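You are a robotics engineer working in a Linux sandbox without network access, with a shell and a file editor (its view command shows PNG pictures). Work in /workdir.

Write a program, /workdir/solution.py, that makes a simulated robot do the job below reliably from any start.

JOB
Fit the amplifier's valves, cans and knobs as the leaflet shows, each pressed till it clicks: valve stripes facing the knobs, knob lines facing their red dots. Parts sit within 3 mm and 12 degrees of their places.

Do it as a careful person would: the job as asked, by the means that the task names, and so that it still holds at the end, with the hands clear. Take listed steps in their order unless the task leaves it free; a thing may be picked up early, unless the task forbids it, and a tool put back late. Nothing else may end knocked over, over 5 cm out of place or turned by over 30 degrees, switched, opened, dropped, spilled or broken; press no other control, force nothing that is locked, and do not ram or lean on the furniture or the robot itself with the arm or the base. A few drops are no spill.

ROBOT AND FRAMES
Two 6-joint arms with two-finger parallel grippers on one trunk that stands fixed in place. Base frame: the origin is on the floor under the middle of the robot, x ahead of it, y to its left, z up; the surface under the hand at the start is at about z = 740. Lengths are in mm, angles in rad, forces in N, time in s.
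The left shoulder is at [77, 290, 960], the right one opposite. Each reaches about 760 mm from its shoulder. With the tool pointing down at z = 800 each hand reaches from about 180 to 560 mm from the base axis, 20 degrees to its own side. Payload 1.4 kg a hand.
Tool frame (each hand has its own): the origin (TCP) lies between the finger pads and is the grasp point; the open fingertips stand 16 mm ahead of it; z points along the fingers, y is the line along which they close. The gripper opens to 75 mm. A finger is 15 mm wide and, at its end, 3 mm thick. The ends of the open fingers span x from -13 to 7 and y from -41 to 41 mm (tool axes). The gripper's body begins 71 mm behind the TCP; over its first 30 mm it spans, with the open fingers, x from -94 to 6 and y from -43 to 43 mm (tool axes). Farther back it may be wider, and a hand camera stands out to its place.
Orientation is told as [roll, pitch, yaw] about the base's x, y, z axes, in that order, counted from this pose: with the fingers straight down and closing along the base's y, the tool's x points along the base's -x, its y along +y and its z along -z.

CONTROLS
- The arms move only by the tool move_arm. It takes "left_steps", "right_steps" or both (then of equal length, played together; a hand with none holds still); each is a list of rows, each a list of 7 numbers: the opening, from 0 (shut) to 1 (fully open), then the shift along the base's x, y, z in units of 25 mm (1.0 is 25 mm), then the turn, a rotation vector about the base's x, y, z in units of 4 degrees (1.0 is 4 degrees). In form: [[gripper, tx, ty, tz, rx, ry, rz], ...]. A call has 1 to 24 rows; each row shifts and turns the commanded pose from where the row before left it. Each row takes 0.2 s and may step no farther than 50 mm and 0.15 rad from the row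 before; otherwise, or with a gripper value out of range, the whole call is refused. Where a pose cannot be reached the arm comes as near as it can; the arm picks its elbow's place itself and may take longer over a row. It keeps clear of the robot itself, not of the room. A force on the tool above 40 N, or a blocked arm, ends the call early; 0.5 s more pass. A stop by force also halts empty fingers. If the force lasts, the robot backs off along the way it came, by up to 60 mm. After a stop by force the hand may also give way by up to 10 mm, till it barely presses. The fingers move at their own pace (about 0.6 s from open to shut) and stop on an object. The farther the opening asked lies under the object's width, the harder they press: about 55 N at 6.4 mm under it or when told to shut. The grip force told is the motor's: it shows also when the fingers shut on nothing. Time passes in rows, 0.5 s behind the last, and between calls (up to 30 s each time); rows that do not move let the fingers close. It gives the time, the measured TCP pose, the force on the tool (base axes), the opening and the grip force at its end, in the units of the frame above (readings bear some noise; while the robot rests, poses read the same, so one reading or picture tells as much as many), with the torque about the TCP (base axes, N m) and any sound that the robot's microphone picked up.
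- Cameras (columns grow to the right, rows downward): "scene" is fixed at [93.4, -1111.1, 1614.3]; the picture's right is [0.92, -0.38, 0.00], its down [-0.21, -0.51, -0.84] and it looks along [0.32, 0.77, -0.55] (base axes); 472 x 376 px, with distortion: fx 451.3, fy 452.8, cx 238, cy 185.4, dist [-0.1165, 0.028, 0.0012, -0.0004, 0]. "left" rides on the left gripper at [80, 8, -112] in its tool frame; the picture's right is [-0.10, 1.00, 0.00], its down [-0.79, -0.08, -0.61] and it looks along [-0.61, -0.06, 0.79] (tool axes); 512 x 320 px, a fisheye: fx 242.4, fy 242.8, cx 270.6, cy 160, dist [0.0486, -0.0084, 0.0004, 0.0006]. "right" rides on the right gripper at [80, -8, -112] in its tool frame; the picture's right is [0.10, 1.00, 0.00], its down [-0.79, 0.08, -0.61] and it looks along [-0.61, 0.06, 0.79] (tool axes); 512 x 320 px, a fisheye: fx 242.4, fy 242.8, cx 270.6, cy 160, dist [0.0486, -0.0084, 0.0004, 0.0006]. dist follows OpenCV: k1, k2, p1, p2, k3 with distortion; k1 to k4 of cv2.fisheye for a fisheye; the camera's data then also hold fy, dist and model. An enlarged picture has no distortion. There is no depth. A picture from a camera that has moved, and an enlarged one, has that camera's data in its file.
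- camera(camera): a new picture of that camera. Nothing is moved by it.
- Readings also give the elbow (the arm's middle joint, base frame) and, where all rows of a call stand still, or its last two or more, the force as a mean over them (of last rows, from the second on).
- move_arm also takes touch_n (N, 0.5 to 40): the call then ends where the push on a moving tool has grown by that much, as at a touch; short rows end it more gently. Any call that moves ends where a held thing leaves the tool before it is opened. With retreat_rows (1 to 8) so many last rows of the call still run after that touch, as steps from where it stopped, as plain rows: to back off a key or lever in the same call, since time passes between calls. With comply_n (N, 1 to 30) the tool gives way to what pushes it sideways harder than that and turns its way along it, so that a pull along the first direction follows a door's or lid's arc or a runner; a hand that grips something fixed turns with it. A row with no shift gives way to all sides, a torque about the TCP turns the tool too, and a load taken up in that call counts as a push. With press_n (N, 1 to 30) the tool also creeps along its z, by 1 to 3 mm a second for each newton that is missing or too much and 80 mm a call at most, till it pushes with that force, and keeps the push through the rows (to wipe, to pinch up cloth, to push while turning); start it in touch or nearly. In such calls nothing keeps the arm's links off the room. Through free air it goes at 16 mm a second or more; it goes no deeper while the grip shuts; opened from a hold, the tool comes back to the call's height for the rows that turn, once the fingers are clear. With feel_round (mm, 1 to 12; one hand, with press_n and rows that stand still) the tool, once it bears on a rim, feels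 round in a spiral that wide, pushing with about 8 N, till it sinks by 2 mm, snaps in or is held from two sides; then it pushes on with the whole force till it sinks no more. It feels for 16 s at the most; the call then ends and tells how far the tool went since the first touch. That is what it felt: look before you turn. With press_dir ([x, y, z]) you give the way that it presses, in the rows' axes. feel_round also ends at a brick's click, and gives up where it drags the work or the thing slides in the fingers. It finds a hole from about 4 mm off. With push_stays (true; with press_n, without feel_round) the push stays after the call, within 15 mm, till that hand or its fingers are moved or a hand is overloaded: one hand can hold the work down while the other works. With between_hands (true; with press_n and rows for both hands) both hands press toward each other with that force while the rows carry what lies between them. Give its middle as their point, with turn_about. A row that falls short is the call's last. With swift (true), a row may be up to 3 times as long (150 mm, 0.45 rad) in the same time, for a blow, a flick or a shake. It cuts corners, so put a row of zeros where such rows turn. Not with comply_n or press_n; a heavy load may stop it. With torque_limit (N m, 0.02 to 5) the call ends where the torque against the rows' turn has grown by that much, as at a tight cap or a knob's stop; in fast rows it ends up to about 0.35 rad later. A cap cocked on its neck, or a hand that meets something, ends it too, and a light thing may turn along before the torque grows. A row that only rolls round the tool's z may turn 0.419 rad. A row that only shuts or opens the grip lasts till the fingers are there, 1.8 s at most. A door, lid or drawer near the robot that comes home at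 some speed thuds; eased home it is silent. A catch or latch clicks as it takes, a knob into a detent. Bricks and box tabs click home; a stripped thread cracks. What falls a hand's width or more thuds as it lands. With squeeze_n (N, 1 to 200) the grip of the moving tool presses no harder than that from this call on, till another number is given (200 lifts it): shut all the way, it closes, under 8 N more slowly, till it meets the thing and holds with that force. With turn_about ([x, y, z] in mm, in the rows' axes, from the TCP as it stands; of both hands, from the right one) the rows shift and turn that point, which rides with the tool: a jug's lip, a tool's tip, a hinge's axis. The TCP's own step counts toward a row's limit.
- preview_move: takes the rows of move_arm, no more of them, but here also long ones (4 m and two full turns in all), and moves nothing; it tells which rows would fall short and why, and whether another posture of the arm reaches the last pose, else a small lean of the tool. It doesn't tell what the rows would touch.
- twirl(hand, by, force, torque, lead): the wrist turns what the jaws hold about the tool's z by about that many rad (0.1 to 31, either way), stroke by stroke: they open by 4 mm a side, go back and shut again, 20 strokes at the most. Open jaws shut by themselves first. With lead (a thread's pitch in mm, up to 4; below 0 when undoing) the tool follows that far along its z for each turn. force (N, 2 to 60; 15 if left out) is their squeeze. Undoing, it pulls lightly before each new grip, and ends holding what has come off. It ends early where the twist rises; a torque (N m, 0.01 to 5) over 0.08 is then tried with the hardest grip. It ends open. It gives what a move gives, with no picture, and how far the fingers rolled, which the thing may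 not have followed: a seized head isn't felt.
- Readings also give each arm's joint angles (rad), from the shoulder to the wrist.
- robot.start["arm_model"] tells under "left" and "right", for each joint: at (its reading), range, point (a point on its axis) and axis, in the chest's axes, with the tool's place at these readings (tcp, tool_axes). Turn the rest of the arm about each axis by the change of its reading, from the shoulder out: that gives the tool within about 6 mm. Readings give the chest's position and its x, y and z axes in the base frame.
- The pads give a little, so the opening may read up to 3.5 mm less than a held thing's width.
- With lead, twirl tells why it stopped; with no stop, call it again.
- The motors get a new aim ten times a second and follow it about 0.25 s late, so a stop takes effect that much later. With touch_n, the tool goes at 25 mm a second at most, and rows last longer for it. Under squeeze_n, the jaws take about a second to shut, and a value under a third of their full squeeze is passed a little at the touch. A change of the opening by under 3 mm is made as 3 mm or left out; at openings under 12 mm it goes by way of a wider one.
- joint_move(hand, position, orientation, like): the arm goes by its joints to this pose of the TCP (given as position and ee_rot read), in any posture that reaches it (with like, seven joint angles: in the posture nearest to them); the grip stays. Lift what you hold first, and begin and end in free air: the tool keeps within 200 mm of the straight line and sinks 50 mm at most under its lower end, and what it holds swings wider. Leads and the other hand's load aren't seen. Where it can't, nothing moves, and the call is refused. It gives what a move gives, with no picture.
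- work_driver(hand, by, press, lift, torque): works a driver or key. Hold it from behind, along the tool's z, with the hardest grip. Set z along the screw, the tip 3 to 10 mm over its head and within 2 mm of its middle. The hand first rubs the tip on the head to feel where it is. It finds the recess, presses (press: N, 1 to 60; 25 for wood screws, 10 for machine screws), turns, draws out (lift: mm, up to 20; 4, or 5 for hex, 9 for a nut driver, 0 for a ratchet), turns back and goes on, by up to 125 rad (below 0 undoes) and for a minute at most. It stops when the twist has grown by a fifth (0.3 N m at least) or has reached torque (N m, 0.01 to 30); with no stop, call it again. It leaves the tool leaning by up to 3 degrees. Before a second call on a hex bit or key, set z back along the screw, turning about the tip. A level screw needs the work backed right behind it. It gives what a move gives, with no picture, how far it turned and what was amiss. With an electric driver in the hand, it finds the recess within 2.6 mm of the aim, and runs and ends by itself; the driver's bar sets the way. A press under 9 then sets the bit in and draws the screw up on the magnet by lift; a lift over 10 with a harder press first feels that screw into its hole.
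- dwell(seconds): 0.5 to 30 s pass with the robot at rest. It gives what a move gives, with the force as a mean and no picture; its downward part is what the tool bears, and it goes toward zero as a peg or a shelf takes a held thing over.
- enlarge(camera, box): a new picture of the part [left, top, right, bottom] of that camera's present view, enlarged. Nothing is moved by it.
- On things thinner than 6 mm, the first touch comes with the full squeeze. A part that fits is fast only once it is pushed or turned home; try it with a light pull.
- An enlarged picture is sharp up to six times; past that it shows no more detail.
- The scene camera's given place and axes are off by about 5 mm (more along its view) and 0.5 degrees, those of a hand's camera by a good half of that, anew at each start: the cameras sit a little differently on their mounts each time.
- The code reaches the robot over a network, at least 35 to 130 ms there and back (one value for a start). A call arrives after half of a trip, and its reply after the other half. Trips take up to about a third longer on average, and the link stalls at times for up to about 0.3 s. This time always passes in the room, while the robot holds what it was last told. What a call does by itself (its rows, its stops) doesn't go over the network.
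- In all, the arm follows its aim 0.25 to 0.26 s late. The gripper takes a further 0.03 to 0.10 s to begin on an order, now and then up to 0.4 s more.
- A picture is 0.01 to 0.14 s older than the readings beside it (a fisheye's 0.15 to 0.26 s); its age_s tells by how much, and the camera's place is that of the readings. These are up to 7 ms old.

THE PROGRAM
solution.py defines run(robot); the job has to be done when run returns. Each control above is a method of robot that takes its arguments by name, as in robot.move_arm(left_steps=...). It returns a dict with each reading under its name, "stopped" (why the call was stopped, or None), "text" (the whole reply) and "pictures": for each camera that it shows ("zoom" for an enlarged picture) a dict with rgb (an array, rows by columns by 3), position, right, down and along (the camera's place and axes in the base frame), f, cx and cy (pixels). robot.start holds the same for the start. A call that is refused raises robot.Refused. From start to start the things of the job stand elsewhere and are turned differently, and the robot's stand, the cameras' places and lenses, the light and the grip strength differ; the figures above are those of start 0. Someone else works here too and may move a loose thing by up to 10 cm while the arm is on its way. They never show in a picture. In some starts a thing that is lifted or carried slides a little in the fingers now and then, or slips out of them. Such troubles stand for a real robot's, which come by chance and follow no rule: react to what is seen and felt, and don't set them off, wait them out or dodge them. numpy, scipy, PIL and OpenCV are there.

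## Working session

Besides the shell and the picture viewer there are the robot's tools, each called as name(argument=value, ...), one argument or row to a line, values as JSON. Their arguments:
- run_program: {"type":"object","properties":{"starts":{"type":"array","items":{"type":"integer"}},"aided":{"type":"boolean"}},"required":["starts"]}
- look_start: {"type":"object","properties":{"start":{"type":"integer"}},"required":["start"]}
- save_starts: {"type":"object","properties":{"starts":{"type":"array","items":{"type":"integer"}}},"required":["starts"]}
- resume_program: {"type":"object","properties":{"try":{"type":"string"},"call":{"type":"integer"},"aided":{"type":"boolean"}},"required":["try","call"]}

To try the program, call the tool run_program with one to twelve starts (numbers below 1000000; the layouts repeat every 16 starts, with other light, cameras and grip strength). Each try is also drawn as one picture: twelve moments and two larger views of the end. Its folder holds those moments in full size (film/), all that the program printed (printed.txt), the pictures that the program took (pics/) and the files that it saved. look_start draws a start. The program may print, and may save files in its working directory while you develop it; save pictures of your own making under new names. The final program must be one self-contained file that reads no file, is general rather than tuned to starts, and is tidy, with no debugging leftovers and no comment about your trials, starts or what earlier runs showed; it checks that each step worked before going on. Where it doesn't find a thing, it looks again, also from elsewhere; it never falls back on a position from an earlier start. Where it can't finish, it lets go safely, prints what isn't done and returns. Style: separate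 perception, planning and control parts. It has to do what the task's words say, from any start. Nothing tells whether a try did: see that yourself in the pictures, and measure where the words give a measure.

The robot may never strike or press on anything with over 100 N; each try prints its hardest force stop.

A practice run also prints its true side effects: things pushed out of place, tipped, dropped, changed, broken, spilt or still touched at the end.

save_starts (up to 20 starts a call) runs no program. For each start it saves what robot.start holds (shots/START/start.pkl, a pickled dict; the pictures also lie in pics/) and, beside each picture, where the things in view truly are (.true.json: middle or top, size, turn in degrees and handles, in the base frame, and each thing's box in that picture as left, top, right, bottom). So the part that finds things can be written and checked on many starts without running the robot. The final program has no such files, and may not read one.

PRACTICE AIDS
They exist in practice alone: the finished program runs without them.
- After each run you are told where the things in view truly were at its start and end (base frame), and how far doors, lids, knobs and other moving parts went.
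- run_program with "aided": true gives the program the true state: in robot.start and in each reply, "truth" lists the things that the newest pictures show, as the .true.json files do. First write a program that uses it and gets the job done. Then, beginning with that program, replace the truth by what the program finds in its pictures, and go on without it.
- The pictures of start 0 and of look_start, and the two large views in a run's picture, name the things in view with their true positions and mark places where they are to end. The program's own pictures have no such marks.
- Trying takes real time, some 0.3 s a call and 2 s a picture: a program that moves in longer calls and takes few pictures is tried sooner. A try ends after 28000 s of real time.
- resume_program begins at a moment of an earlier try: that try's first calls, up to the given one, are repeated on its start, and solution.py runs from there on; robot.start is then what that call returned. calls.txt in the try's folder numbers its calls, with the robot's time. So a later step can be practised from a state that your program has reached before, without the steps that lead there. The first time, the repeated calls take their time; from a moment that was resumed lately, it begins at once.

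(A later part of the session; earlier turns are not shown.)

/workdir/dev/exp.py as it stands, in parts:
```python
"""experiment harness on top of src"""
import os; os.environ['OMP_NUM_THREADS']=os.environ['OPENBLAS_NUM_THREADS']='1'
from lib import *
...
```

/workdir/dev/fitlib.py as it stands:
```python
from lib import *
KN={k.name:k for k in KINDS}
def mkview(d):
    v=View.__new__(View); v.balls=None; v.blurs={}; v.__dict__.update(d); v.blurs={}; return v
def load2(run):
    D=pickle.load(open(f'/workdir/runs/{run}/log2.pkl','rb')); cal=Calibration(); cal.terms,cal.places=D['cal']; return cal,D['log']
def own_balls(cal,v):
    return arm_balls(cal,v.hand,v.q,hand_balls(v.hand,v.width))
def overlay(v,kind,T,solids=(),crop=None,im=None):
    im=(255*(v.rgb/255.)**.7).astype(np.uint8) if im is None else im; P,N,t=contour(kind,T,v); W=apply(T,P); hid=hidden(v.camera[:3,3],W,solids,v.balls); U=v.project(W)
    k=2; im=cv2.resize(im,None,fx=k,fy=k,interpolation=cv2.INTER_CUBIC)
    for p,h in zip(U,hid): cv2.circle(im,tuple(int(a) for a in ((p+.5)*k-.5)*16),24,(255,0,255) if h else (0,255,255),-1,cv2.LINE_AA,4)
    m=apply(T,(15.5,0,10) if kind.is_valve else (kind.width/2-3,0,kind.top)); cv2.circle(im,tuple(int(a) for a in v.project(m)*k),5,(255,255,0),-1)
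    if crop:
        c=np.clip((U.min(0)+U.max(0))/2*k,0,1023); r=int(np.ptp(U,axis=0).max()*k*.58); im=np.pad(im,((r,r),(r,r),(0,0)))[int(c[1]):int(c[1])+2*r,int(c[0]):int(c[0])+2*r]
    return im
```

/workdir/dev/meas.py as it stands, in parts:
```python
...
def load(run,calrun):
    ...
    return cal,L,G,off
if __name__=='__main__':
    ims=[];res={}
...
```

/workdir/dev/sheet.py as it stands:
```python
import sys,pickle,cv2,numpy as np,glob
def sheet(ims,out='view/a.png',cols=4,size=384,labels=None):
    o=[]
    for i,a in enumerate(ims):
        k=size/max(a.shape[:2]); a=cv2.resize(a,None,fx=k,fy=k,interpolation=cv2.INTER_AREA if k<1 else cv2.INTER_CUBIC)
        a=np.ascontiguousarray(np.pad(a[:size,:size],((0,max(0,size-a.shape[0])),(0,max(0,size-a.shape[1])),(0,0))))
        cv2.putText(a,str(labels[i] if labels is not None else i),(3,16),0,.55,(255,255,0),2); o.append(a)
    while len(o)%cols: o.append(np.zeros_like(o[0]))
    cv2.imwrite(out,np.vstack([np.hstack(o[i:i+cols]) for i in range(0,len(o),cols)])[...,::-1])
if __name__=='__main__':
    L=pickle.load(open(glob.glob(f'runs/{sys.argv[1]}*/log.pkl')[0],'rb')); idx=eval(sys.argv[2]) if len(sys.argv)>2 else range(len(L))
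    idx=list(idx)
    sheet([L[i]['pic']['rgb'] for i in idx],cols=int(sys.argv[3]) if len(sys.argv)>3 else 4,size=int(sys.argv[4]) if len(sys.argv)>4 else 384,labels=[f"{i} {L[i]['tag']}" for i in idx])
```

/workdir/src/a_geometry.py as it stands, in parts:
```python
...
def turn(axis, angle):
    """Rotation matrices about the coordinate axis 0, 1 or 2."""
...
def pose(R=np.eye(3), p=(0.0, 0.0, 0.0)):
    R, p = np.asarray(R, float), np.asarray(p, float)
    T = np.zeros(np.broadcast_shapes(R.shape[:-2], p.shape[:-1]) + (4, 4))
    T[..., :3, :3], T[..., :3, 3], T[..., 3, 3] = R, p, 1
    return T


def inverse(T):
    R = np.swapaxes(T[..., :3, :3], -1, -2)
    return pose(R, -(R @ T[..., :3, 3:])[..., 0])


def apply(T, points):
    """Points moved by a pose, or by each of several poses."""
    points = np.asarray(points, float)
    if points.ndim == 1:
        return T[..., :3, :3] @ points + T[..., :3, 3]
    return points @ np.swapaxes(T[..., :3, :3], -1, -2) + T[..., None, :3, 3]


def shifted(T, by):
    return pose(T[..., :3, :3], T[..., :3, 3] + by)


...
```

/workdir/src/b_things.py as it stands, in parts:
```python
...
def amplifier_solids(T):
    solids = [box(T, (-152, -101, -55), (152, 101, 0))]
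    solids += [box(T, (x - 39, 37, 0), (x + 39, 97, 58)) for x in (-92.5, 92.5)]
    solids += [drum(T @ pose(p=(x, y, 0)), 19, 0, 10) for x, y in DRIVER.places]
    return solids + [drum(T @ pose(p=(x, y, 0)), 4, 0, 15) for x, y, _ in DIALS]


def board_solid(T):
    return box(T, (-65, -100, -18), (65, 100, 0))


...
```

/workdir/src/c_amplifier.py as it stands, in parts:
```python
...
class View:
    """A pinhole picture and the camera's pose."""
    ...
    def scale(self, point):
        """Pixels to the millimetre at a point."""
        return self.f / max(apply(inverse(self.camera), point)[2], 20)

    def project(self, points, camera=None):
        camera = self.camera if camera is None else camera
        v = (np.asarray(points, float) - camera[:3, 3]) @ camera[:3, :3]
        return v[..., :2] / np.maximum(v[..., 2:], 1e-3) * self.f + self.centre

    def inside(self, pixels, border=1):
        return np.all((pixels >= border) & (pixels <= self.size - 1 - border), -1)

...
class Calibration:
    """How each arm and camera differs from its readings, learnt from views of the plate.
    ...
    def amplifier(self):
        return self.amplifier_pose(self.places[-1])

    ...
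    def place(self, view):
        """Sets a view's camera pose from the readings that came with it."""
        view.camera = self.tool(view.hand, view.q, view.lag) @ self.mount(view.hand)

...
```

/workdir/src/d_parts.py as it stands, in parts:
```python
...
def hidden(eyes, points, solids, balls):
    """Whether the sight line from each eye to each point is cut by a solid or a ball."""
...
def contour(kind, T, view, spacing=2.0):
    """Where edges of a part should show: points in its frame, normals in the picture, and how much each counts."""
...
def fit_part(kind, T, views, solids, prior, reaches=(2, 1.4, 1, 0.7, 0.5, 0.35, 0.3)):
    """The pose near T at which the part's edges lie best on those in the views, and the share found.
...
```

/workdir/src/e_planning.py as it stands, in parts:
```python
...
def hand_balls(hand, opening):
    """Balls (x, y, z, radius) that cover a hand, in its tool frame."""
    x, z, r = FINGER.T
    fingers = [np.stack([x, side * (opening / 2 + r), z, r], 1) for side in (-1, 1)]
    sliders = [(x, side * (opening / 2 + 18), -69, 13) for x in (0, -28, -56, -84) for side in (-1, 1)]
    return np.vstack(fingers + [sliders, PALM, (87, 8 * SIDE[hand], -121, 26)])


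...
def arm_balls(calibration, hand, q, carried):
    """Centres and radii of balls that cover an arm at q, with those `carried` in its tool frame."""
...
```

run_program(
  starts=[40,41,42,59,44,45,46,47],
  aided=true,
)

```text
start 40: the program ran to its end; ended at 268 s after 144 calls; force stops 0; side effects: none; picture: runs/017_start40/film.png
truly, at the start (base frame, mm): valve amplifier middle [451.0, 36.0, 796.0], turned 1.0 degrees; rectifier valve middle [639.0, 252.0, 759.0], turned 104.0 degrees; power valve middle [453.0, 453.0, 755.0], turned 91.0 degrees; power valve middle [358.0, -193.0, 755.0], turned -91.0 degrees; driver valve middle [342.0, 347.0, 755.0], turned -2.0 degrees; driver valve middle [525.0, -214.0, 781.0], turned -130.0 degrees; screening can middle [525.0, 286.0, 792.0], turned -90.0 degrees; screening can middle [701.0, -142.0, 762.0], turned -6.0 degrees; tone knob middle [372.0, 259.0, 749.0], turned 86.0 degrees; volume knob middle [435.0, -131.0, 767.0], turned -36.0 degrees; tone knob middle [443.0, -290.0, 752.0], turned 44.0 degrees; valve board middle [525.0, 320.0, 749.0], turned -90.0 degrees; knob board middle [525.0, -180.0, 749.0], turned -90.0 degrees
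truly, at the end (base frame, mm): valve amplifier middle [451.0, 36.0, 796.0], turned 1.0 degrees; rectifier valve middle [639.0, 252.0, 759.0], turned 104.0 degrees; power valve middle [453.0, 453.0, 755.0], turned 91.0 degrees; power valve middle [358.0, -193.0, 755.0], turned -91.0 degrees; driver valve middle [342.0, 347.0, 755.0], turned -2.0 degrees; driver valve middle [525.0, -214.0, 781.0], turned -130.0 degrees; screening can middle [525.0, 286.0, 792.0], turned -90.0 degrees; screening can middle [701.0, -142.0, 762.0], turned -6.0 degrees; tone knob middle [372.0, 259.0, 749.0], turned 86.0 degrees; volume knob middle [435.0, -131.0, 767.0], turned -36.0 degrees; tone knob middle [443.0, -290.0, 752.0], turned 44.0 degrees; valve board middle [525.0, 320.0, 749.0], turned -90.0 degrees; knob board middle [525.0, -180.0, 749.0], turned -90.0 degrees

start 41: the program ran to its end; ended at 288 s after 146 calls; force stops 0; side effects: none; picture: runs/017_start41/film.png
truly, at the start (base frame, mm): valve amplifier middle [484.0, -32.0, 796.0], turned -13.0 degrees; rectifier valve middle [586.0, 189.0, 793.0], turned -52.0 degrees; power valve middle [683.0, 260.0, 755.0], turned 93.0 degrees; power valve middle [594.0, -328.0, 794.0], turned -42.0 degrees; driver valve middle [512.0, 304.0, 755.0], turned 108.0 degrees; driver valve middle [524.0, -325.0, 781.0], turned -132.0 degrees; screening can middle [486.0, 162.0, 780.0], turned 84.0 degrees; screening can middle [695.0, -234.0, 762.0], turned 16.0 degrees; tone knob middle [418.0, 230.0, 767.0], turned -157.0 degrees; volume knob middle [373.0, -248.0, 749.0], turned -168.0 degrees; tone knob middle [440.0, -344.0, 767.0], turned 68.0 degrees; knob board middle [525.0, -291.0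, 749.0], turned -92.0 degrees
truly, at the end (base frame, mm): valve amplifier middle [484.0, -32.0, 796.0], turned -13.0 degrees; rectifier valve middle [586.0, 189.0, 793.0], turned -52.0 degrees; power valve middle [683.0, 260.0, 755.0], turned 93.0 degrees; power valve middle [594.0, -328.0, 794.0], turned -42.0 degrees; driver valve middle [512.0, 304.0, 755.0], turned 108.0 degrees; driver valve middle [524.0, -325.0, 781.0], turned -132.0 degrees; screening can middle [486.0, 162.0, 780.0], turned 84.0 degrees; screening can middle [695.0, -234.0, 762.0], turned 16.0 degrees; tone knob middle [418.0, 230.0, 767.0], turned -157.0 degrees; volume knob middle [373.0, -248.0, 749.0], turned -168.0 degrees; tone knob middle [440.0, -344.0, 767.0], turned 68.0 degrees; knob board middle [525.0, -291.0, 749.0], turned -92.0 degrees; valve board middle [515.0, 219.0, 749.0], turned -87.0 degrees

start 42: the program ran to its end; ended at 263 s after 142 calls; force stops 0; side effects: none; picture: runs/017_start42/film.png
truly, at the start (base frame, mm): valve amplifier middle [465.0, 12.0, 796.0], turned -24.0 degrees; rectifier valve middle [595.0, 236.0, 793.0], turned -55.0 degrees; power valve middle [742.0, 288.0, 755.0], turned -26.0 degrees; power valve middle [595.0, -264.0, 794.0], turned -40.0 degrees; driver valve middle [525.0, 304.0, 781.0], turned -75.0 degrees; driver valve middle [525.0, -264.0, 781.0], turned -130.0 degrees; screening can middle [525.0, 236.0, 792.0], turned -90.0 degrees; screening can middle [525.0, -196.0, 792.0], turned -90.0 degrees; tone knob middle [468.0, 157.0, 749.0], turned 171.0 degrees; volume knob middle [433.0, -210.0, 767.0], turned -141.0 degrees; tone knob middle [455.0, -264.0, 767.0], turned -35.0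 degrees; valve board middle [525.0, 270.0, 749.0], turned -90.0 degrees; knob board middle [525.0, -230.0, 749.0], turned -90.0 degrees
truly, at the end (base frame, mm): valve amplifier middle [465.0, 12.0, 796.0], turned -24.0 degrees; rectifier valve middle [595.0, 236.0, 793.0], turned -55.0 degrees; power valve middle [742.0, 288.0, 755.0], turned -26.0 degrees; power valve middle [595.0, -264.0, 794.0], turned -40.0 degrees; driver valve middle [525.0, 304.0, 781.0], turned -75.0 degrees; driver valve middle [525.0, -264.0, 781.0], turned -130.0 degrees; screening can middle [525.0, 236.0, 792.0], turned -90.0 degrees; screening can middle [525.0, -196.0, 792.0], turned -90.0 degrees; tone knob middle [468.0, 157.0, 749.0], turned 171.0 degrees; volume knob middle [433.0, -210.0, 767.0], turned -141.0 degrees; tone knob middle [455.0, -264.0, 767.0], turned -35.0 degrees; valve board middle [525.0, 270.0, 749.0], turned -90.0 degrees; knob board middle [525.0, -230.0, 749.0], turned -90.0 degrees

start 59: the program ran to its end; ended at 281 s after 147 calls; force stops 0; side effects: none; picture: runs/017_start59/film.png
truly, at the start (base frame, mm): valve amplifier middle [510.0, 17.0, 796.0], turned -4.0 degrees; rectifier valve middle [595.0, 186.0, 793.0], turned -55.0 degrees; power valve middle [595.0, 254.0, 794.0], turned -110.0 degrees; power valve middle [592.0, -308.0, 794.0], turned -40.0 degrees; driver valve middle [525.0, 254.0, 781.0], turned -75.0 degrees; driver valve middle [483.0, -397.0, 755.0], turned -3.0 degrees; screening can middle [525.0, 186.0, 792.0], turned -90.0 degrees; screening can middle [608.0, -219.0, 780.0], turned -84.0 degrees; tone knob middle [435.0, 169.0, 767.0], turned -70.0 degrees; volume knob middle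 [537.0, -217.0, 767.0], turned 83.0 degrees; tone knob middle [423.0, -321.0, 767.0], turned -23.0 degrees; knob board middle [522.0, -274.0, 749.0], turned -90.0 degrees
truly, at the end (base frame, mm): valve amplifier middle [510.0, 17.0, 796.0], turned -4.0 degrees; rectifier valve middle [595.0, 186.0, 793.0], turned -55.0 degrees; power valve middle [595.0, 254.0, 794.0], turned -110.0 degrees; power valve middle [592.0, -308.0, 794.0], turned -40.0 degrees; driver valve middle [525.0, 254.0, 781.0], turned -75.0 degrees; driver valve middle [483.0, -397.0, 755.0], turned -3.0 degrees; screening can middle [476.0, 226.0, 792.0], turned -88.0 degrees; screening can middle [608.0, -219.0, 780.0], turned -84.0 degrees; tone knob middle [435.0, 169.0, 767.0], turned -70.0 degrees; volume knob middle [537.0, -217.0, 767.0], turned 83.0 degrees; tone knob middle [423.0, -321.0, 767.0], turned -23.0 degrees; knob board middle [522.0, -274.0, 749.0], turned -90.0 degrees; valve board middle [525.0, 220.0, 749.0], turned -90.0 degrees

start 44: the program ran to its end; ended at 273 s after 142 calls; force stops 0; side effects: none; picture: runs/017_start44/film.png
truly, at the start (base frame, mm): valve amplifier middle [519.0, 28.0, 796.0], turned -3.0 degrees; rectifier valve middle [697.0, 298.0, 758.0], turned 161.0 degrees; power valve middle [610.0, 330.0, 794.0], turned -96.0 degrees; power valve middle [697.0, -313.0, 755.0], turned 179.0 degrees; driver valve middle [463.0, 383.0, 755.0], turned -165.0 degrees; driver valve middle [575.0, -264.0, 781.0], turned -130.0 degrees; screening can middle [536.0, 217.0, 780.0], turned -127.0 degrees; screening can middle [605.0, -163.0, 780.0], turned 91.0 degrees; tone knob middle [449.0, 220.0, 749.0], turned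 -21.0 degrees; volume knob middle [509.0, -245.0, 767.0], turned 62.0 degrees; tone knob middle [475.0, -306.0, 749.0], turned 42.0 degrees; valve board middle [550.0, 280.0, 749.0], turned -76.0 degrees; knob board middle [575.0, -230.0, 749.0], turned -90.0 degrees
truly, at the end (base frame, mm): valve amplifier middle [519.0, 28.0, 796.0], turned -3.0 degrees; rectifier valve middle [697.0, 298.0, 758.0], turned 161.0 degrees; power valve middle [610.0, 330.0, 794.0], turned -96.0 degrees; power valve middle [697.0, -313.0, 755.0], turned 179.0 degrees; driver valve middle [463.0, 383.0, 755.0], turned -165.0 degrees; driver valve middle [575.0, -264.0, 781.0], turned -130.0 degrees; screening can middle [536.0, 217.0, 780.0], turned -127.0 degrees; screening can middle [605.0, -163.0, 780.0], turned 91.0 degrees; tone knob middle [449.0, 220.0, 749.0], turned -21.0 degrees; volume knob middle [509.0, -245.0, 767.0], turned 62.0 degrees; tone knob middle [475.0, -306.0, 749.0], turned 42.0 degrees; valve board middle [550.0, 280.0, 749.0], turned -76.0 degrees; knob board middle [575.0, -230.0, 749.0], turned -90.0 degrees

start 45: the program ran to its end; ended at 279 s after 142 calls; force stops 0; side effects: none; picture: runs/017_start45/film.png
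truly, at the start (base frame, mm): valve amplifier middle [432.0, 1.0, 796.0], turned -15.0 degrees; rectifier valve middle [661.0, 197.0, 758.0], turned 103.0 degrees; power valve middle [599.0, 402.0, 755.0], turned 178.0 degrees; power valve middle [678.0, -277.0, 755.0], turned -140.0 degrees; driver valve middle [487.0, 352.0, 755.0], turned -97.0 degrees; driver valve middle [494.0, -273.0, 781.0], turned -133.0 degrees; screening can middle [685.0, 258.0, 762.0], turned -45.0 degrees; screening can middle [413.0, -205.0, 780.0], turned -94.0 degrees; tone knob middle [447.0, 228.0, 767.0], turned -91.0 degrees; volume knob middle [567.0, -193.0, 767.0], turned 172.0 degrees; tone knob middle [372.0, -291.0, 752.0], turned -83.0 degrees; knob board middle [496.0, -239.0, 749.0], turned -93.0 degrees; valve board middle [525.0, 270.0, 749.0], turned -90.0 degrees
truly, at the end (base frame, mm): valve amplifier middle [432.0, 1.0, 796.0], turned -15.0 degrees; rectifier valve middle [661.0, 197.0, 758.0], turned 103.0 degrees; power valve middle [599.0, 402.0, 755.0], turned 178.0 degrees; power valve middle [678.0, -277.0, 755.0], turned -140.0 degrees; driver valve middle [487.0, 352.0, 755.0], turned -97.0 degrees; driver valve middle [494.0, -273.0, 781.0], turned -133.0 degrees; screening can middle [685.0, 258.0, 762.0], turned -45.0 degrees; screening can middle [413.0, -205.0, 780.0], turned -94.0 degrees; tone knob middle [447.0, 228.0, 767.0], turned -91.0 degrees; volume knob middle [567.0, -193.0, 767.0], turned 172.0 degrees; tone knob middle [372.0, -291.0, 752.0], turned -83.0 degrees; knob board middle [496.0, -239.0, 749.0], turned -93.0 degrees; valve board middle [525.0, 270.0, 749.0], turned -90.0 degrees

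start 46: the program ran to its end; ended at 291 s after 149 calls; force stops 0; side effects: none; picture: runs/017_start46/film.png
truly, at the start (base frame, mm): valve amplifier middle [525.0, 120.0, 796.0], turned -90.0 degrees; rectifier valve middle [595.0, 336.0, 793.0], turned -55.0 degrees; power valve middle [675.0, 422.0, 759.0], turned 99.0 degrees; power valve middle [606.0, -158.0, 794.0], turned -35.0 degrees; driver valve middle [459.0, 490.0, 755.0], turned -173.0 degrees; driver valve middle [536.0, -163.0, 781.0], turned -125.0 degrees; screening can middle [525.0, 336.0, 792.0], turned -91.0 degrees; screening can middle [581.0, -94.0, 780.0], turned 44.0 degrees; tone knob middle [448.0, 394.0, 767.0], turned 92.0 degrees; volume knob middle [454.0, -77.0, 767.0], turned -87.0 degrees; tone knob middle [457.0, -268.0, 752.0], turned 124.0 degrees; valve board middle [525.0, 370.0, 749.0], turned -90.0 degrees; knob board middle [533.0, -130.0, 749.0], turned -85.0 degrees
truly, at the end (base frame, mm): valve amplifier middle [525.0, 120.0, 796.0], turned -90.0 degrees; rectifier valve middle [595.0, 336.0, 793.0], turned -55.0 degrees; power valve middle [675.0, 422.0, 759.0], turned 99.0 degrees; power valve middle [606.0, -158.0, 794.0], turned -35.0 degrees; driver valve middle [459.0, 490.0, 755.0], turned -173.0 degrees; driver valve middle [536.0, -163.0, 781.0], turned -125.0 degrees; screening can middle [525.0, 336.0, 792.0], turned -91.0 degrees; screening can middle [581.0, -94.0, 780.0], turned 44.0 degrees; tone knob middle [448.0, 394.0, 767.0], turned 92.0 degrees; volume knob middle [454.0, -77.0, 767.0], turned -87.0 degrees; tone knob middle [457.0, -268.0, 752.0], turned 124.0 degrees; valve board middle [525.0, 370.0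, 749.0], turned -90.0 degrees; knob board middle [533.0, -130.0, 749.0], turned -85.0 degrees

start 47: the program ran to its end; ended at 284 s after 146 calls; force stops 0; side effects: none; picture: runs/017_start47/film.png
truly, at the start (base frame, mm): valve amplifier middle [490.0, 44.0, 796.0], turned 7.0 degrees; rectifier valve middle [709.0, 288.0, 758.0], turned 125.0 degrees; power valve middle [758.0, 339.0, 755.0], turned -157.0 degrees; power valve middle [564.0, -314.0, 755.0], turned 101.0 degrees; driver valve middle [470.0, 394.0, 755.0], turned -72.0 degrees; driver valve middle [544.0, -209.0, 781.0], turned -130.0 degrees; screening can middle [480.0, 177.0, 779.0], turned -97.0 degrees; screening can middle [512.0, -131.0, 780.0], turned 71.0 degrees; tone knob middle [465.0, 320.0, 767.0], turned -105.0 degrees; volume knob middle [618.0, -128.0, 767.0], turned -107.0 degrees; tone knob middle [474.0, -209.0, 767.0], turned -35.0 degrees; valve board middle [549.0, 296.0, 749.0], turned -97.0 degrees; knob board middle [544.0, -175.0, 749.0], turned -90.0 degrees
truly, at the end (base frame, mm): valve amplifier middle [490.0, 44.0, 796.0], turned 7.0 degrees; rectifier valve middle [709.0, 288.0, 758.0], turned 125.0 degrees; power valve middle [758.0, 339.0, 755.0], turned -157.0 degrees; power valve middle [564.0, -314.0, 755.0], turned 101.0 degrees; driver valve middle [470.0, 394.0, 755.0], turned -72.0 degrees; driver valve middle [544.0, -209.0, 781.0], turned -130.0 degrees; screening can middle [480.0, 177.0, 779.0], turned -97.0 degrees; screening can middle [512.0, -131.0, 780.0], turned 71.0 degrees; tone knob middle [465.0, 320.0, 767.0], turned -105.0 degrees; volume knob middle [618.0, -128.0, 767.0], turned -107.0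 degrees; tone knob middle [474.0, -209.0, 767.0], turned -35.0 degrees; valve board middle [549.0, 296.0, 749.0], turned -97.0 degrees; knob board middle [544.0, -175.0, 749.0], turned -90.0 degrees
```

```bash
cd /workdir; cat > dev/t13.py <<'E'
from lib import *
ims=[cv2.imread(f'shots/{S}/pics/000_scene.png')[...,::-1][90:330,100:400] for S in range(16)]
sheet(ims,cols=4,size=420)
E
python dev/t13.py; for r in runs/017*; do echo $r; tail -n 2 $r/out.txt; done; ls -la runs/017_start40
```

```text
runs/017_start40
(48, 0.5, 0.28)
(59, 0.7, 0.15)
runs/017_start41
(48, 0.9, 0.13)
(43, 0.7, 0.15)
runs/017_start42
(55, 0.6, 0.05)
(42, 0.6, 0.09)
runs/017_start44
(59, 1.0, 0.03)
(46, 1.1, 0.13)
runs/017_start45
(51, 0.6, 0.24)
(51, 1.0, 0.13)
runs/017_start46
(52, 0.4, 0.08)
(47, 1.3, 0.15)
runs/017_start47
(55, 1.9, 0.17)
(36, 0.8, 0.28)
runs/017_start59
(54, 0.5, 0.17)
(38, 1.1, 0.23)
total 7904
drwxr-xr-x  4 agent agent    4096 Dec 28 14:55 .
drwxr-xr-x 34 agent agent    4096 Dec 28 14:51 ..
-rw-r--r--  1 agent agent    2789 Jan  1  1970 calls.txt
-rw-r--r--  1 agent agent 6650187 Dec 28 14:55 data.pkl
drwxr-xr-x  2 agent agent    4096 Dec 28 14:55 film
-rw-r--r--  1 agent agent 1401246 Jan  1  1970 film.png
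-rw-r--r--  1 agent agent       5 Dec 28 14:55 log.pkl
-rw-r--r--  1 agent agent     754 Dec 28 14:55 log2.pkl
-rw-r--r--  1 agent agent     287 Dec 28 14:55 out.txt
drwxr-xr-x  2 agent agent    4096 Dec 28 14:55 pics
-rw-r--r--  1 agent agent       0 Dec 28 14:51 printed.txt
-rw-r--r--  1 agent agent      70 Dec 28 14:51 solution.py
```

View /workdir/view/a.png

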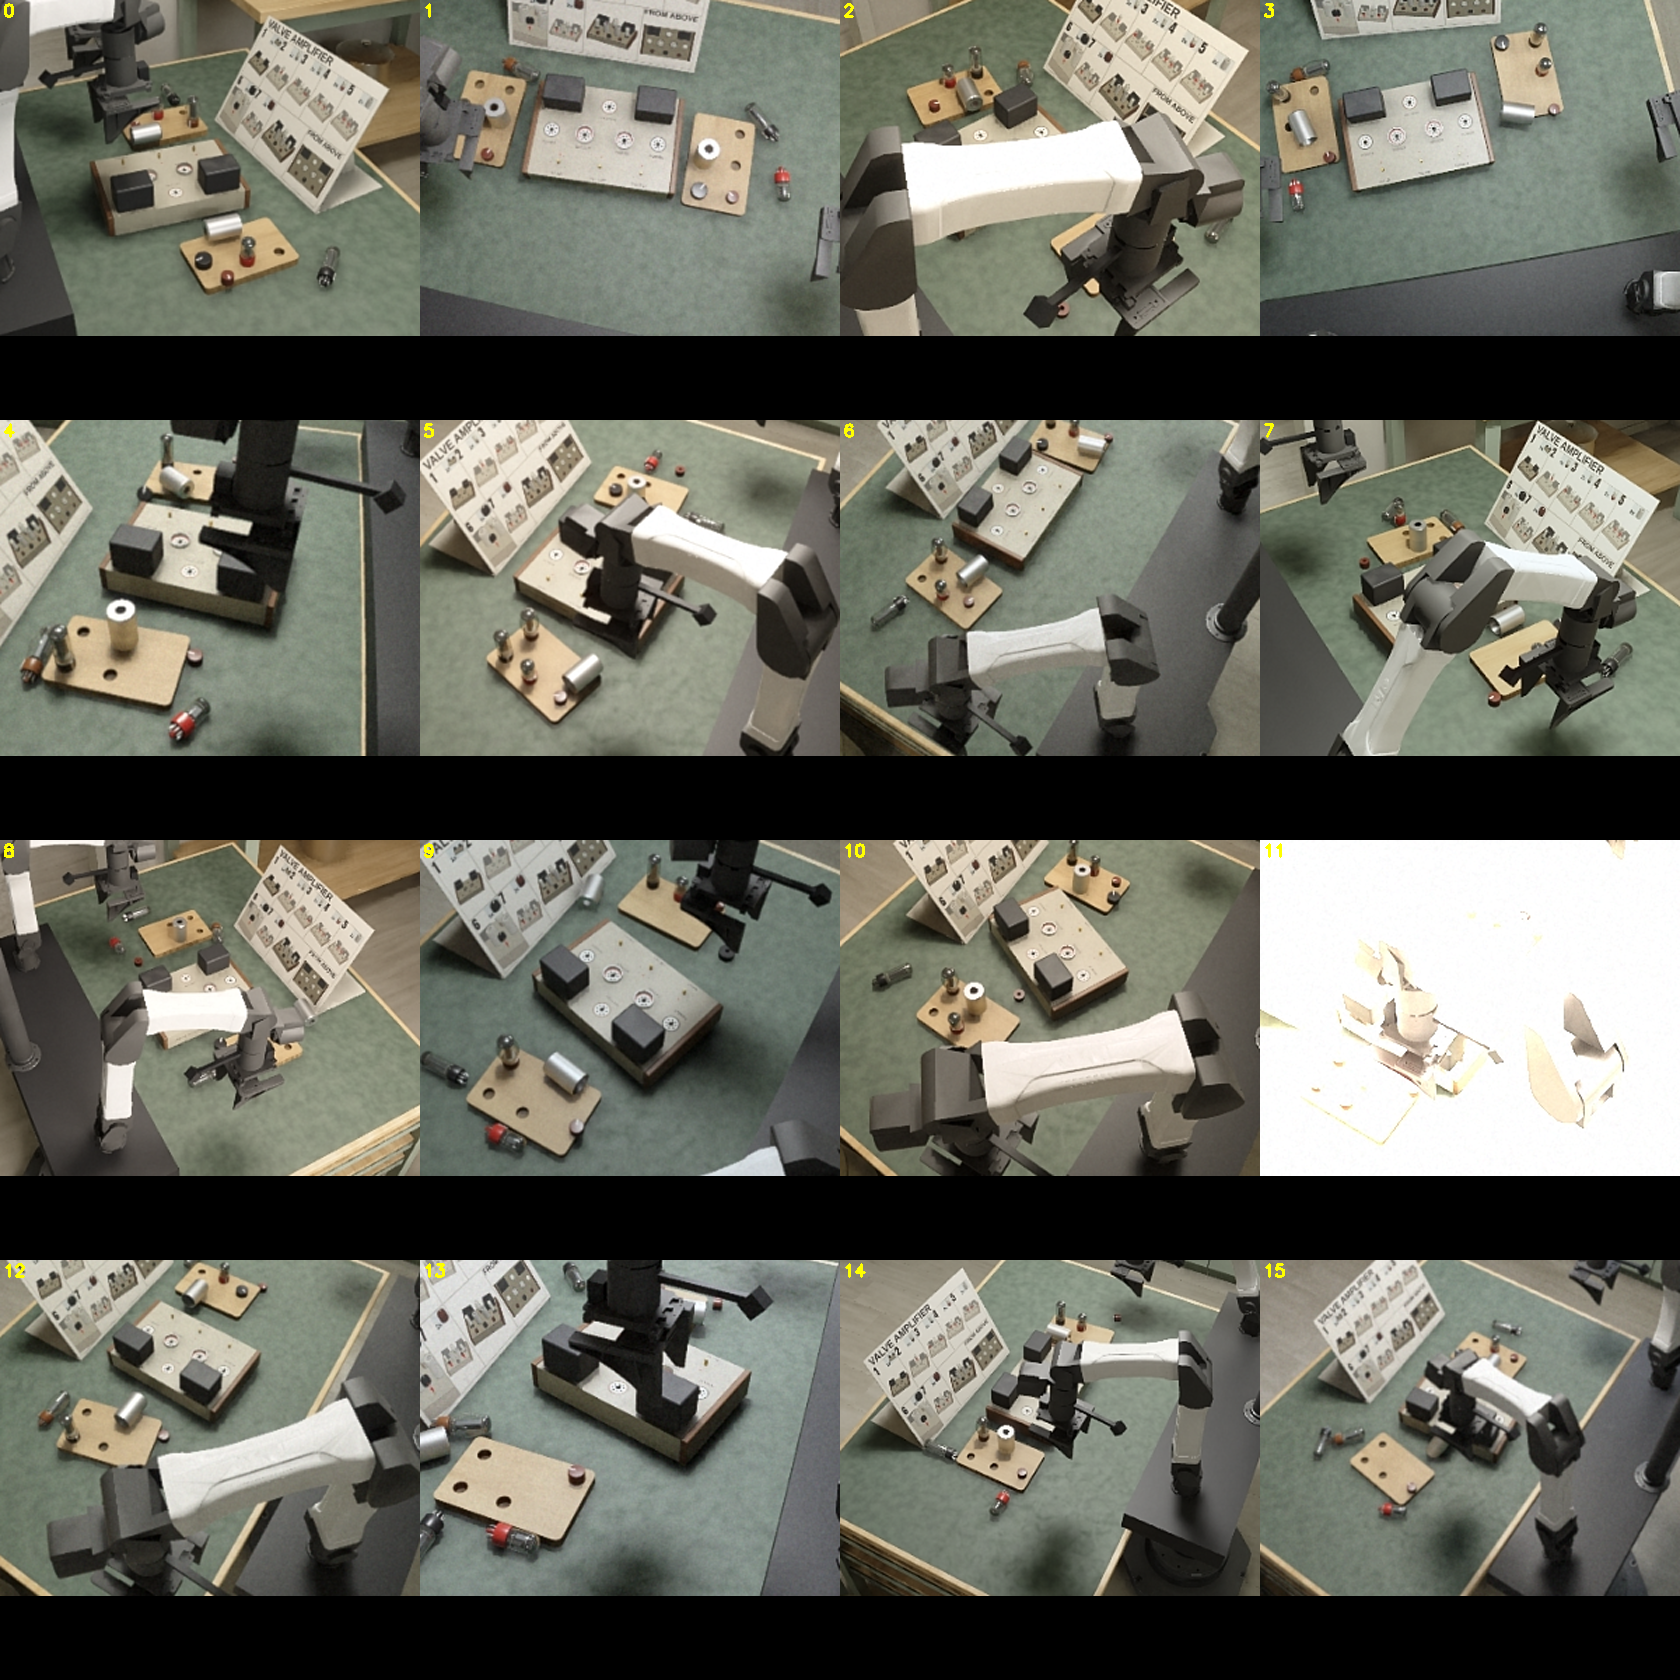

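```bash
cd /workdir; cat > dev/data.py <<'E'
from fitlib import *
ZC={'rect':35,'powe':36,'driv':23,'scre':34.5,'volu':9,'tone':9}
def load_run(path):
    D=pickle.load(open(path,'rb')); cal=Calibration(); cal.terms,cal.places=D['cal']; V=[]
    for d in D['views']:
        v=View(dict(rgb=np.ascontiguousarray(cv2.imdecode(d['jpg'],1)[...,::-1]),f=d['f'],cx=d['centre'][0],cy=d['centre'][1]),None)
        v.hand,v.q,v.lag,v.width,v.tag,v.truth=d['hand'],d['q'],d['lag'],d['width'],d['tag'],d['truth']; cal.place(v)
        a=own_balls(cal,v); o=OTHER[v.hand]; b=arm_balls(cal,o,d['other'][0],hand_balls(o,d['other'][1]))
        v.balls=(np.vstack([a[0][:50],b[0]]),np.r_[a[1][:50],b[1]]); V.append(v)
    return D,cal,V
RUNS={pickle.load(open(p,'rb'))['S']:p for p in sorted(_g.glob('/workdir/runs/01[67]*/data.pkl'))} if False else None
E
cat > dev/t14.py <<'E'
from data import *
import glob
for p in sorted(glob.glob('/workdir/runs/01[67]*/data.pkl')):
    D=pickle.load(open(p,'rb')); print(D['S'],len(D['views']),np.round(D['cal'][1][-1]*[1,1,57.3],1),' '.join(f"{t['name'][:4]}{t.get('tilt')}" for t in D['truth']))
print(D['truth'][0]); print([t for t in D['truth'] if 'leaf' in t['name']])
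E
python dev/t14.py
```

```text
0 66 [441.6 -75.9 176.3] valv0 rect0 powe90 powe90 driv0 driv0 scre90 scre90 tone0 volu0 tone0 valv0 knob0 ampl0 tone0
1 66 [529.6   5.5 -87. ] valv0 rect84 powe90 powe90 driv0 driv92 scre0 scre0 tone0 volu0 tone0 valv0 knob0 ampl0 rect84 powe90
2 66 [443.9   1.3  -2.7] valv0 rect84 powe0 powe90 driv0 driv0 scre90 scre90 tone0 volu180 tone180 valv0 knob0 ampl0
3 66 [462.1  80.1 -87.3] valv0 rect84 powe0 powe0 driv92 driv0 scre90 scre90 tone0 volu0 tone0 valv0 knob0 ampl0 scre90 tone0 scre90
4 66 [453.2  36.7  -4.7] valv0 rect85 powe0 powe0 driv92 driv92 scre0 scre90 tone0 volu47 tone180 valv0 knob0 ampl0
5 66 [506.    9.9 172.8] valv0 rect0 powe0 powe90 driv0 driv92 scre90 scre0 tone0 volu0 tone180 valv0 knob0 ampl0
6 66 [536.  -87.  -89.7] valv0 rect0 powe90 powe0 driv0 driv0 scre90 scre90 tone0 volu0 tone0 knob0 valv0 ampl0 rect0 powe0 driv0 volu0
7 66 [436.8 105.2   1.8] valv0 rect85 powe90 powe90 driv0 driv0 scre0 scre90 tone180 volu0 tone0 valv0 knob0 ampl0
8 66 [445.8  41.8   1.4] valv0 rect84 powe90 powe91 driv92 driv0 scre0 scre90 tone180 volu0 tone87 valv0 knob0 ampl0
9 66 [481.4 -36.4 -13.1] valv0 rect0 powe91 powe0 driv92 driv0 scre90 scre90 tone0 volu180 tone0 knob0 valv0 ampl0 volu180 knob0
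10 66 [456.   11.4 -24. ] valv0 rect0 powe90 powe0 driv0 driv0 scre0 scre0 tone180 volu0 tone0 valv0 knob0 ampl0
12 66 [519.   30.1  -2.6] valv0 rect85 powe0 powe90 driv92 driv0 scre90 scre90 tone0 volu0 tone0 valv0 knob0 ampl0 valv0 powe0 powe90 tone0
13 66 [419.7   1.1 -15.6] valv0 rect87 powe91 powe90 driv92 driv0 scre90 scre90 tone0 volu0 tone90 knob0 valv0 ampl0
14 66 [530.3 116.4 -90.3] valv0 rect0 powe84 powe0 driv92 driv0 scre0 scre90 tone0 volu0 tone90 valv0 knob0 ampl0
15 66 [484.   45.5   7.1] valv0 rect85 powe90 powe90 driv92 driv0 scre143 scre90 tone0 volu0 tone0 valv0 knob0 ampl0
11 66 [509.3  20.7  -3.6] valv0 rect0 powe0 powe0 driv0 driv93 scre0 scre90 tone0 volu0 tone0 knob0 valv0 ampl0 scre0
{'name': 'valve amplifier', 'centre': [510.0, 17.0, 796.0], 'size': [304.0, 202.0, 113.0], 'yaw': -4.0, 'tilt': 0, 'foot_top_z': [740.0, 853.0]}
[{'name': 'amplifier leaflet', 'centre': [801.0, -48.0, 873.0], 'size': [420.0, 193.0, 265.0], 'yaw': -88.0, 'tilt': 0, 'foot_top_z': [740.0, 1005.0]}]
```

```bash
cd /workdir; cat >> dev/data.py <<'E'
COUNT={'power valve':2,'driver valve':2,'screening can':2,'tone knob':2}
def key(t): return (t['name'],tuple(t['centre']),t['yaw'],t['tilt'])
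def states(D,V):
    """per view: list of instance keys"""
    slots=[]; hist=[]
    for v in V:
        seen=[key(t) for t in v.truth or []]
        for k in seen:
            if k in slots: continue
            same=[i for i,s in enumerate(slots) if s[0]==k[0]]
            free=[i for i in same if slots[i] not in seen]
            d=lambda i: np.linalg.norm(np.subtract(slots[i][1],k[1]))
            if len(same)<COUNT.get(k[0],1) and not any(d(i)<8 for i in free):
                slots.append(k)
                for h in hist: h.append(k)
            else: slots[min(free,key=d)]=k
        hist.append(list(slots))
    return hist
def init_poses(k,W):
    name,c,yaw,tilt=k; kind=KN[name]; c=apply(W,np.array(c,float)); yaw=yaw*DEG+np.arctan2(W[1,0],W[0,0]); zc=ZC[name[:4]]
    if tilt<3: Rs=[turn(2,yaw+(kind.facing or 0))]
    elif tilt>177: Rs=[turn(2,yaw)@turn(1,np.pi)]
    else: Rs=[turn(2,yaw+a*DEG)@turn(1,tilt*DEG) for a in (90,-90,0,180,45,135,-45,-135,68,112,-68,-112,22,158,-22,-158)]
    return [pose(R,c-R[:,2]*zc) for R in Rs]
E
cat > dev/label1.py <<'E'
import os; os.environ['OMP_NUM_THREADS']=os.environ['OPENBLAS_NUM_THREADS']='1'
from data import *
import glob
cv2.setNumThreads(1)
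def do(p):
    D,cal,V=load_run(p); H=states(D,V); inst=list(dict.fromkeys(k for h in H for k in h))
    amp=[k for k in inst if k[0]=='valve amplifier'][0]; W=cal.amplifier@inverse(pose(turn(2,amp[2]*DEG),(*amp[1][:2],795)))
    out={}
    for rnd in range(2):
        for k in inst:
            if k[0] not in KN: continue
            kind=KN[k[0]]; c=apply(W,np.array(k[1],float)); zc=ZC[k[0][:4]]
            vs=[v for v,h in zip(V,H) if k in h and v.inside(v.project(c),20) and v.scale(c)>.9 and not hidden(v.camera[:3,3],c[None],[],v.balls)[0]]
            vs=sorted(vs,key=lambda v:-v.scale(c))[:5]
            if not vs: continue
            sol=amplifier_solids(cal.amplifier)+[board_solid(pose(turn(2,b[2]*DEG),apply(W,np.add(b[1],9*UP)))) for b in inst if 'board' in b[0]]
            best=[]
            cand=init_poses(k,W)
            if rnd==0 and len(cand)>1: continue
            def prior(T,s=3): return np.r_[(apply(T,(0,0,zc))-c)/[s,s,1.5],(T[2,2]-np.cos(k[3]*DEG))/.02,T[:2,2]/.01*(len(cand)==1)]
            for T in cand:
                for d in ([(0,0,0),(2,0,0),(-2,0,0),(0,2,0),(0,-2,0)] if len(cand)==1 else [(0,0,1)]):
                    T2,s=fit_part(kind,shifted(T,d),vs,sol,prior,(3,2,1.4,1,.7,.6,.5)); best.append((s,T2))
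            best.sort(key=lambda b:-b[0]); T=best[0][1]
            rev=[b for b in best if b[1][:3,2]@T[:3,2]<-.7]
            out[k]=dict(T=T,s=best[0][0],rev=rev[0] if rev else None,views=[V.index(v) for v in vs],d=apply(T,(0,0,zc))-c)
        if rnd==0 and out:
            A=np.array([apply(W,np.array(k[1],float))[:2] for k in out]+[cal.amplifier[:2,3]]*2); B=A+np.array([o['d'][:2] for o in out.values()]+[[0,0]]*2)
            def res(x): return (apply(pose(turn(2,x[2]*.003),(x[0],x[1],0)),np.c_[A-A[-1],A[:,0]*0])[:,:2]+A[-1]-B).ravel()
            x=least_squares(res,np.zeros(3),loss='soft_l1').x; o=np.r_[A[-1],0]
            W=pose(p=o)@pose(turn(2,x[2]*.003),(x[0],x[1],0))@pose(p=-o)@W
    print(D['S'],' '.join(f"{k[0][:4]}{k[3]}:{o['s']:.2f}"+(f"/{o['rev'][0]:.2f}" if o['rev'] else '')+f"({np.linalg.norm(o['d']):.0f})" for k,o in out.items()),flush=True)
    pickle.dump(dict(S=D['S'],W=W,H=H,inst=inst,fit=out),open(p.replace('data.pkl','fit.pkl'),'wb'))
if __name__=='__main__':
    from multiprocessing import Pool
    Pool(2).map(do,sorted(glob.glob(sys.argv[1])),1)
E
time python dev/label1.py '/workdir/runs/01[67]*/data.pkl'
```

```text
1 driv0:0.41(3) scre0:0.42(3) scre0:0.42(1) tone0:0.49(2) volu0:0.47(1) tone0:0.58(3) rect84:0.41/0.13(1) powe90:0.41/0.31(2) powe90:0.45/0.34(2) driv92:0.46/0.23(3)
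0 rect0:0.33(1) driv0:0.52(4) driv0:0.37(2) tone0:0.53(3) volu0:0.57(1) tone0:0.47(2) tone0:0.39(3) powe90:0.46/0.31(3) powe90:0.38/0.30(2) scre90:0.59/0.44(3) scre90:0.52/0.44(1) scre90:0.47/0.45(1)
2 powe0:0.53(2) driv0:0.49(1) driv0:0.40(5) tone0:0.43(2) volu180:0.26(2) tone180:0.25(6) rect84:0.42/0.17(1) powe90:0.31/0.21(2) scre90:0.51/0.43(1) scre90:0.24/0.22(3)
3 powe0:0.41(2) powe0:0.46(3) driv0:0.44(1) tone0:0.59(2) volu0:0.50(2) tone0:0.44(3) rect84:0.33/0.12(2) driv92:0.35/0.21(2) scre90:0.38/0.34(3) scre90:0.48/0.41(1) scre90:0.53/0.49(1)
4 powe0:0.53(2) powe0:0.49(2) scre0:0.46(2) tone0:0.47(1) tone180:0.30(2) rect85:0.37/0.18(2) driv92:0.45/0.25(1) driv92:0.39/0.31(1) scre90:0.60/0.49(1) volu47:0.62(2)
5 rect0:0.38(1) powe0:0.39(1) driv0:0.37(2) scre0:0.43(2) tone0:0.35(1) volu0:0.42(1) tone180:0.35(3) powe90:0.36/0.23(3) driv92:0.40/0.30(3) scre90:0.42/0.31(1)
6 rect0:0.26(4) powe0:0.50(2) driv0:0.30(3) driv0:0.47(2) tone0:0.29(6) volu0:0.49(1) tone0:0.51(2) powe90:0.27/0.24(3) scre90:0.22/0.19(1) scre90:0.30/0.27(1)
7 driv0:0.55(3) driv0:0.29(3) scre0:0.37(2) tone180:0.44(2) volu0:0.51(3) tone0:0.46(2) rect85:0.44/0.17(2) powe90:0.43/0.27(1) powe90:0.29/0.23(3) scre90:0.44/0.40(2)
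8 driv0:0.39(5) scre0:0.36(1) tone180:0.54(2) volu0:0.35(3) rect84:0.26/0.15(0) powe90:0.31/0.23(2) powe91:0.32/0.21(3) driv92:0.43/0.24(1) scre90:0.31/0.29(3) tone87:0.40/0.37(1)
9 rect0:0.34(3) powe0:0.43(3) driv0:0.47(3) tone0:0.35(4) volu180:0.43(2) tone0:0.60(1) powe91:0.18/0.18(2) driv92:0.28/0.25(2) scre90:0.33/0.31(4) scre90:0.51/0.45(1)
10 rect0:0.39(2) powe0:0.49(3) driv0:0.49(3) driv0:0.45(2) scre0:0.44(2) scre0:0.36(1) tone180:0.54(2) volu0:0.57(2) tone0:0.56(1) powe90:0.43/0.30(1)
12 powe0:0.44(2) driv0:0.49(2) tone0:0.49(1) volu0:0.51(2) tone0:0.47(2) rect85:0.33/0.14(0) powe90:0.40/0.25(2) driv92:0.47/0.27(1) scre90:0.51/0.47(1) scre90:0.52/0.42(1)
13 driv0:0.35(3) tone0:0.51(2) volu0:0.48(1) rect87:0.33/0.16(1) powe91:0.49/0.34(3) powe90:0.38/0.26(2) driv92:0.43/0.26(4) scre90:0.64/0.53(2) scre90:0.34/0.22(2) tone90:0.31/0.30(2)
14 rect0:0.36(2) powe0:0.44(3) driv0:0.53(3) scre0:0.36(2) tone0:0.49(1) volu0:0.48(1) powe84:0.38/0.20(2) driv92:0.51/0.22(3) scre90:0.47/0.40(3) tone90:0.48/0.46(2)
15 driv0:0.54(1) tone0:0.36(4) volu0:0.61(1) tone0:0.58(1) rect85:0.36/0.18(3) powe90:0.46/0.28(3) powe90:0.43/0.31(2) driv92:0.30/0.25(2) scre143:0.29(2) scre90:0.48/0.45(1)
11 rect0:0.45(1) powe0:0.50(2) powe0:0.51(2) driv0:0.54(1) scre0:0.54(0) tone0:0.68(1) volu0:0.51(1) tone0:0.51(2) scre0:0.42(1) driv93:0.39/0.26(2) scre90:0.23/0.20(1)
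real	1m28.895s
user	2m46.607s
sys	0m5.081s
```

```bash
cd /workdir; cat > dev/show1.py <<'E'
from data import *
import glob
ims=[];lab=[]
for p in sorted(glob.glob('/workdir/runs/01[67]*/data.pkl')):
    F=pickle.load(open(p.replace('data.pkl','fit.pkl'),'rb')); D,cal,V=load_run(p)
    for i,(k,o) in enumerate(F['fit'].items()):
        if eval(sys.argv[1]):
            v=V[o['views'][int(sys.argv[2])%len(o['views'])]]; T=o['T']; kind=KN[k[0]]
            im=(255*(v.rgb/255.)**.7).astype(np.uint8); U=v.project(apply(T,contour(kind,T,v)[0]))
            for u in U: cv2.circle(im,tuple(int(a) for a in u*16),12,(0,255,255),-1,cv2.LINE_AA,4)
            cv2.circle(im,tuple(int(a) for a in v.project(apply(T,(0,0,kind.top)))),4,(255,0,255),-1)
            c=np.clip((U.min(0)+U.max(0))/2,0,511).astype(int); r=int(np.ptp(U,axis=0).max()*.62); ims.append(np.pad(im,((r,r),(r,r),(0,0)))[c[1]:c[1]+2*r,c[0]:c[0]+2*r]); lab.append(f"{F['S']}.{i}")
sheet(ims,cols=int(sys.argv[3]),size=int(sys.argv[4]),labels=lab)
E
python dev/show1.py "k[3]>5" 0 10 160
```

```text
(no output)
```

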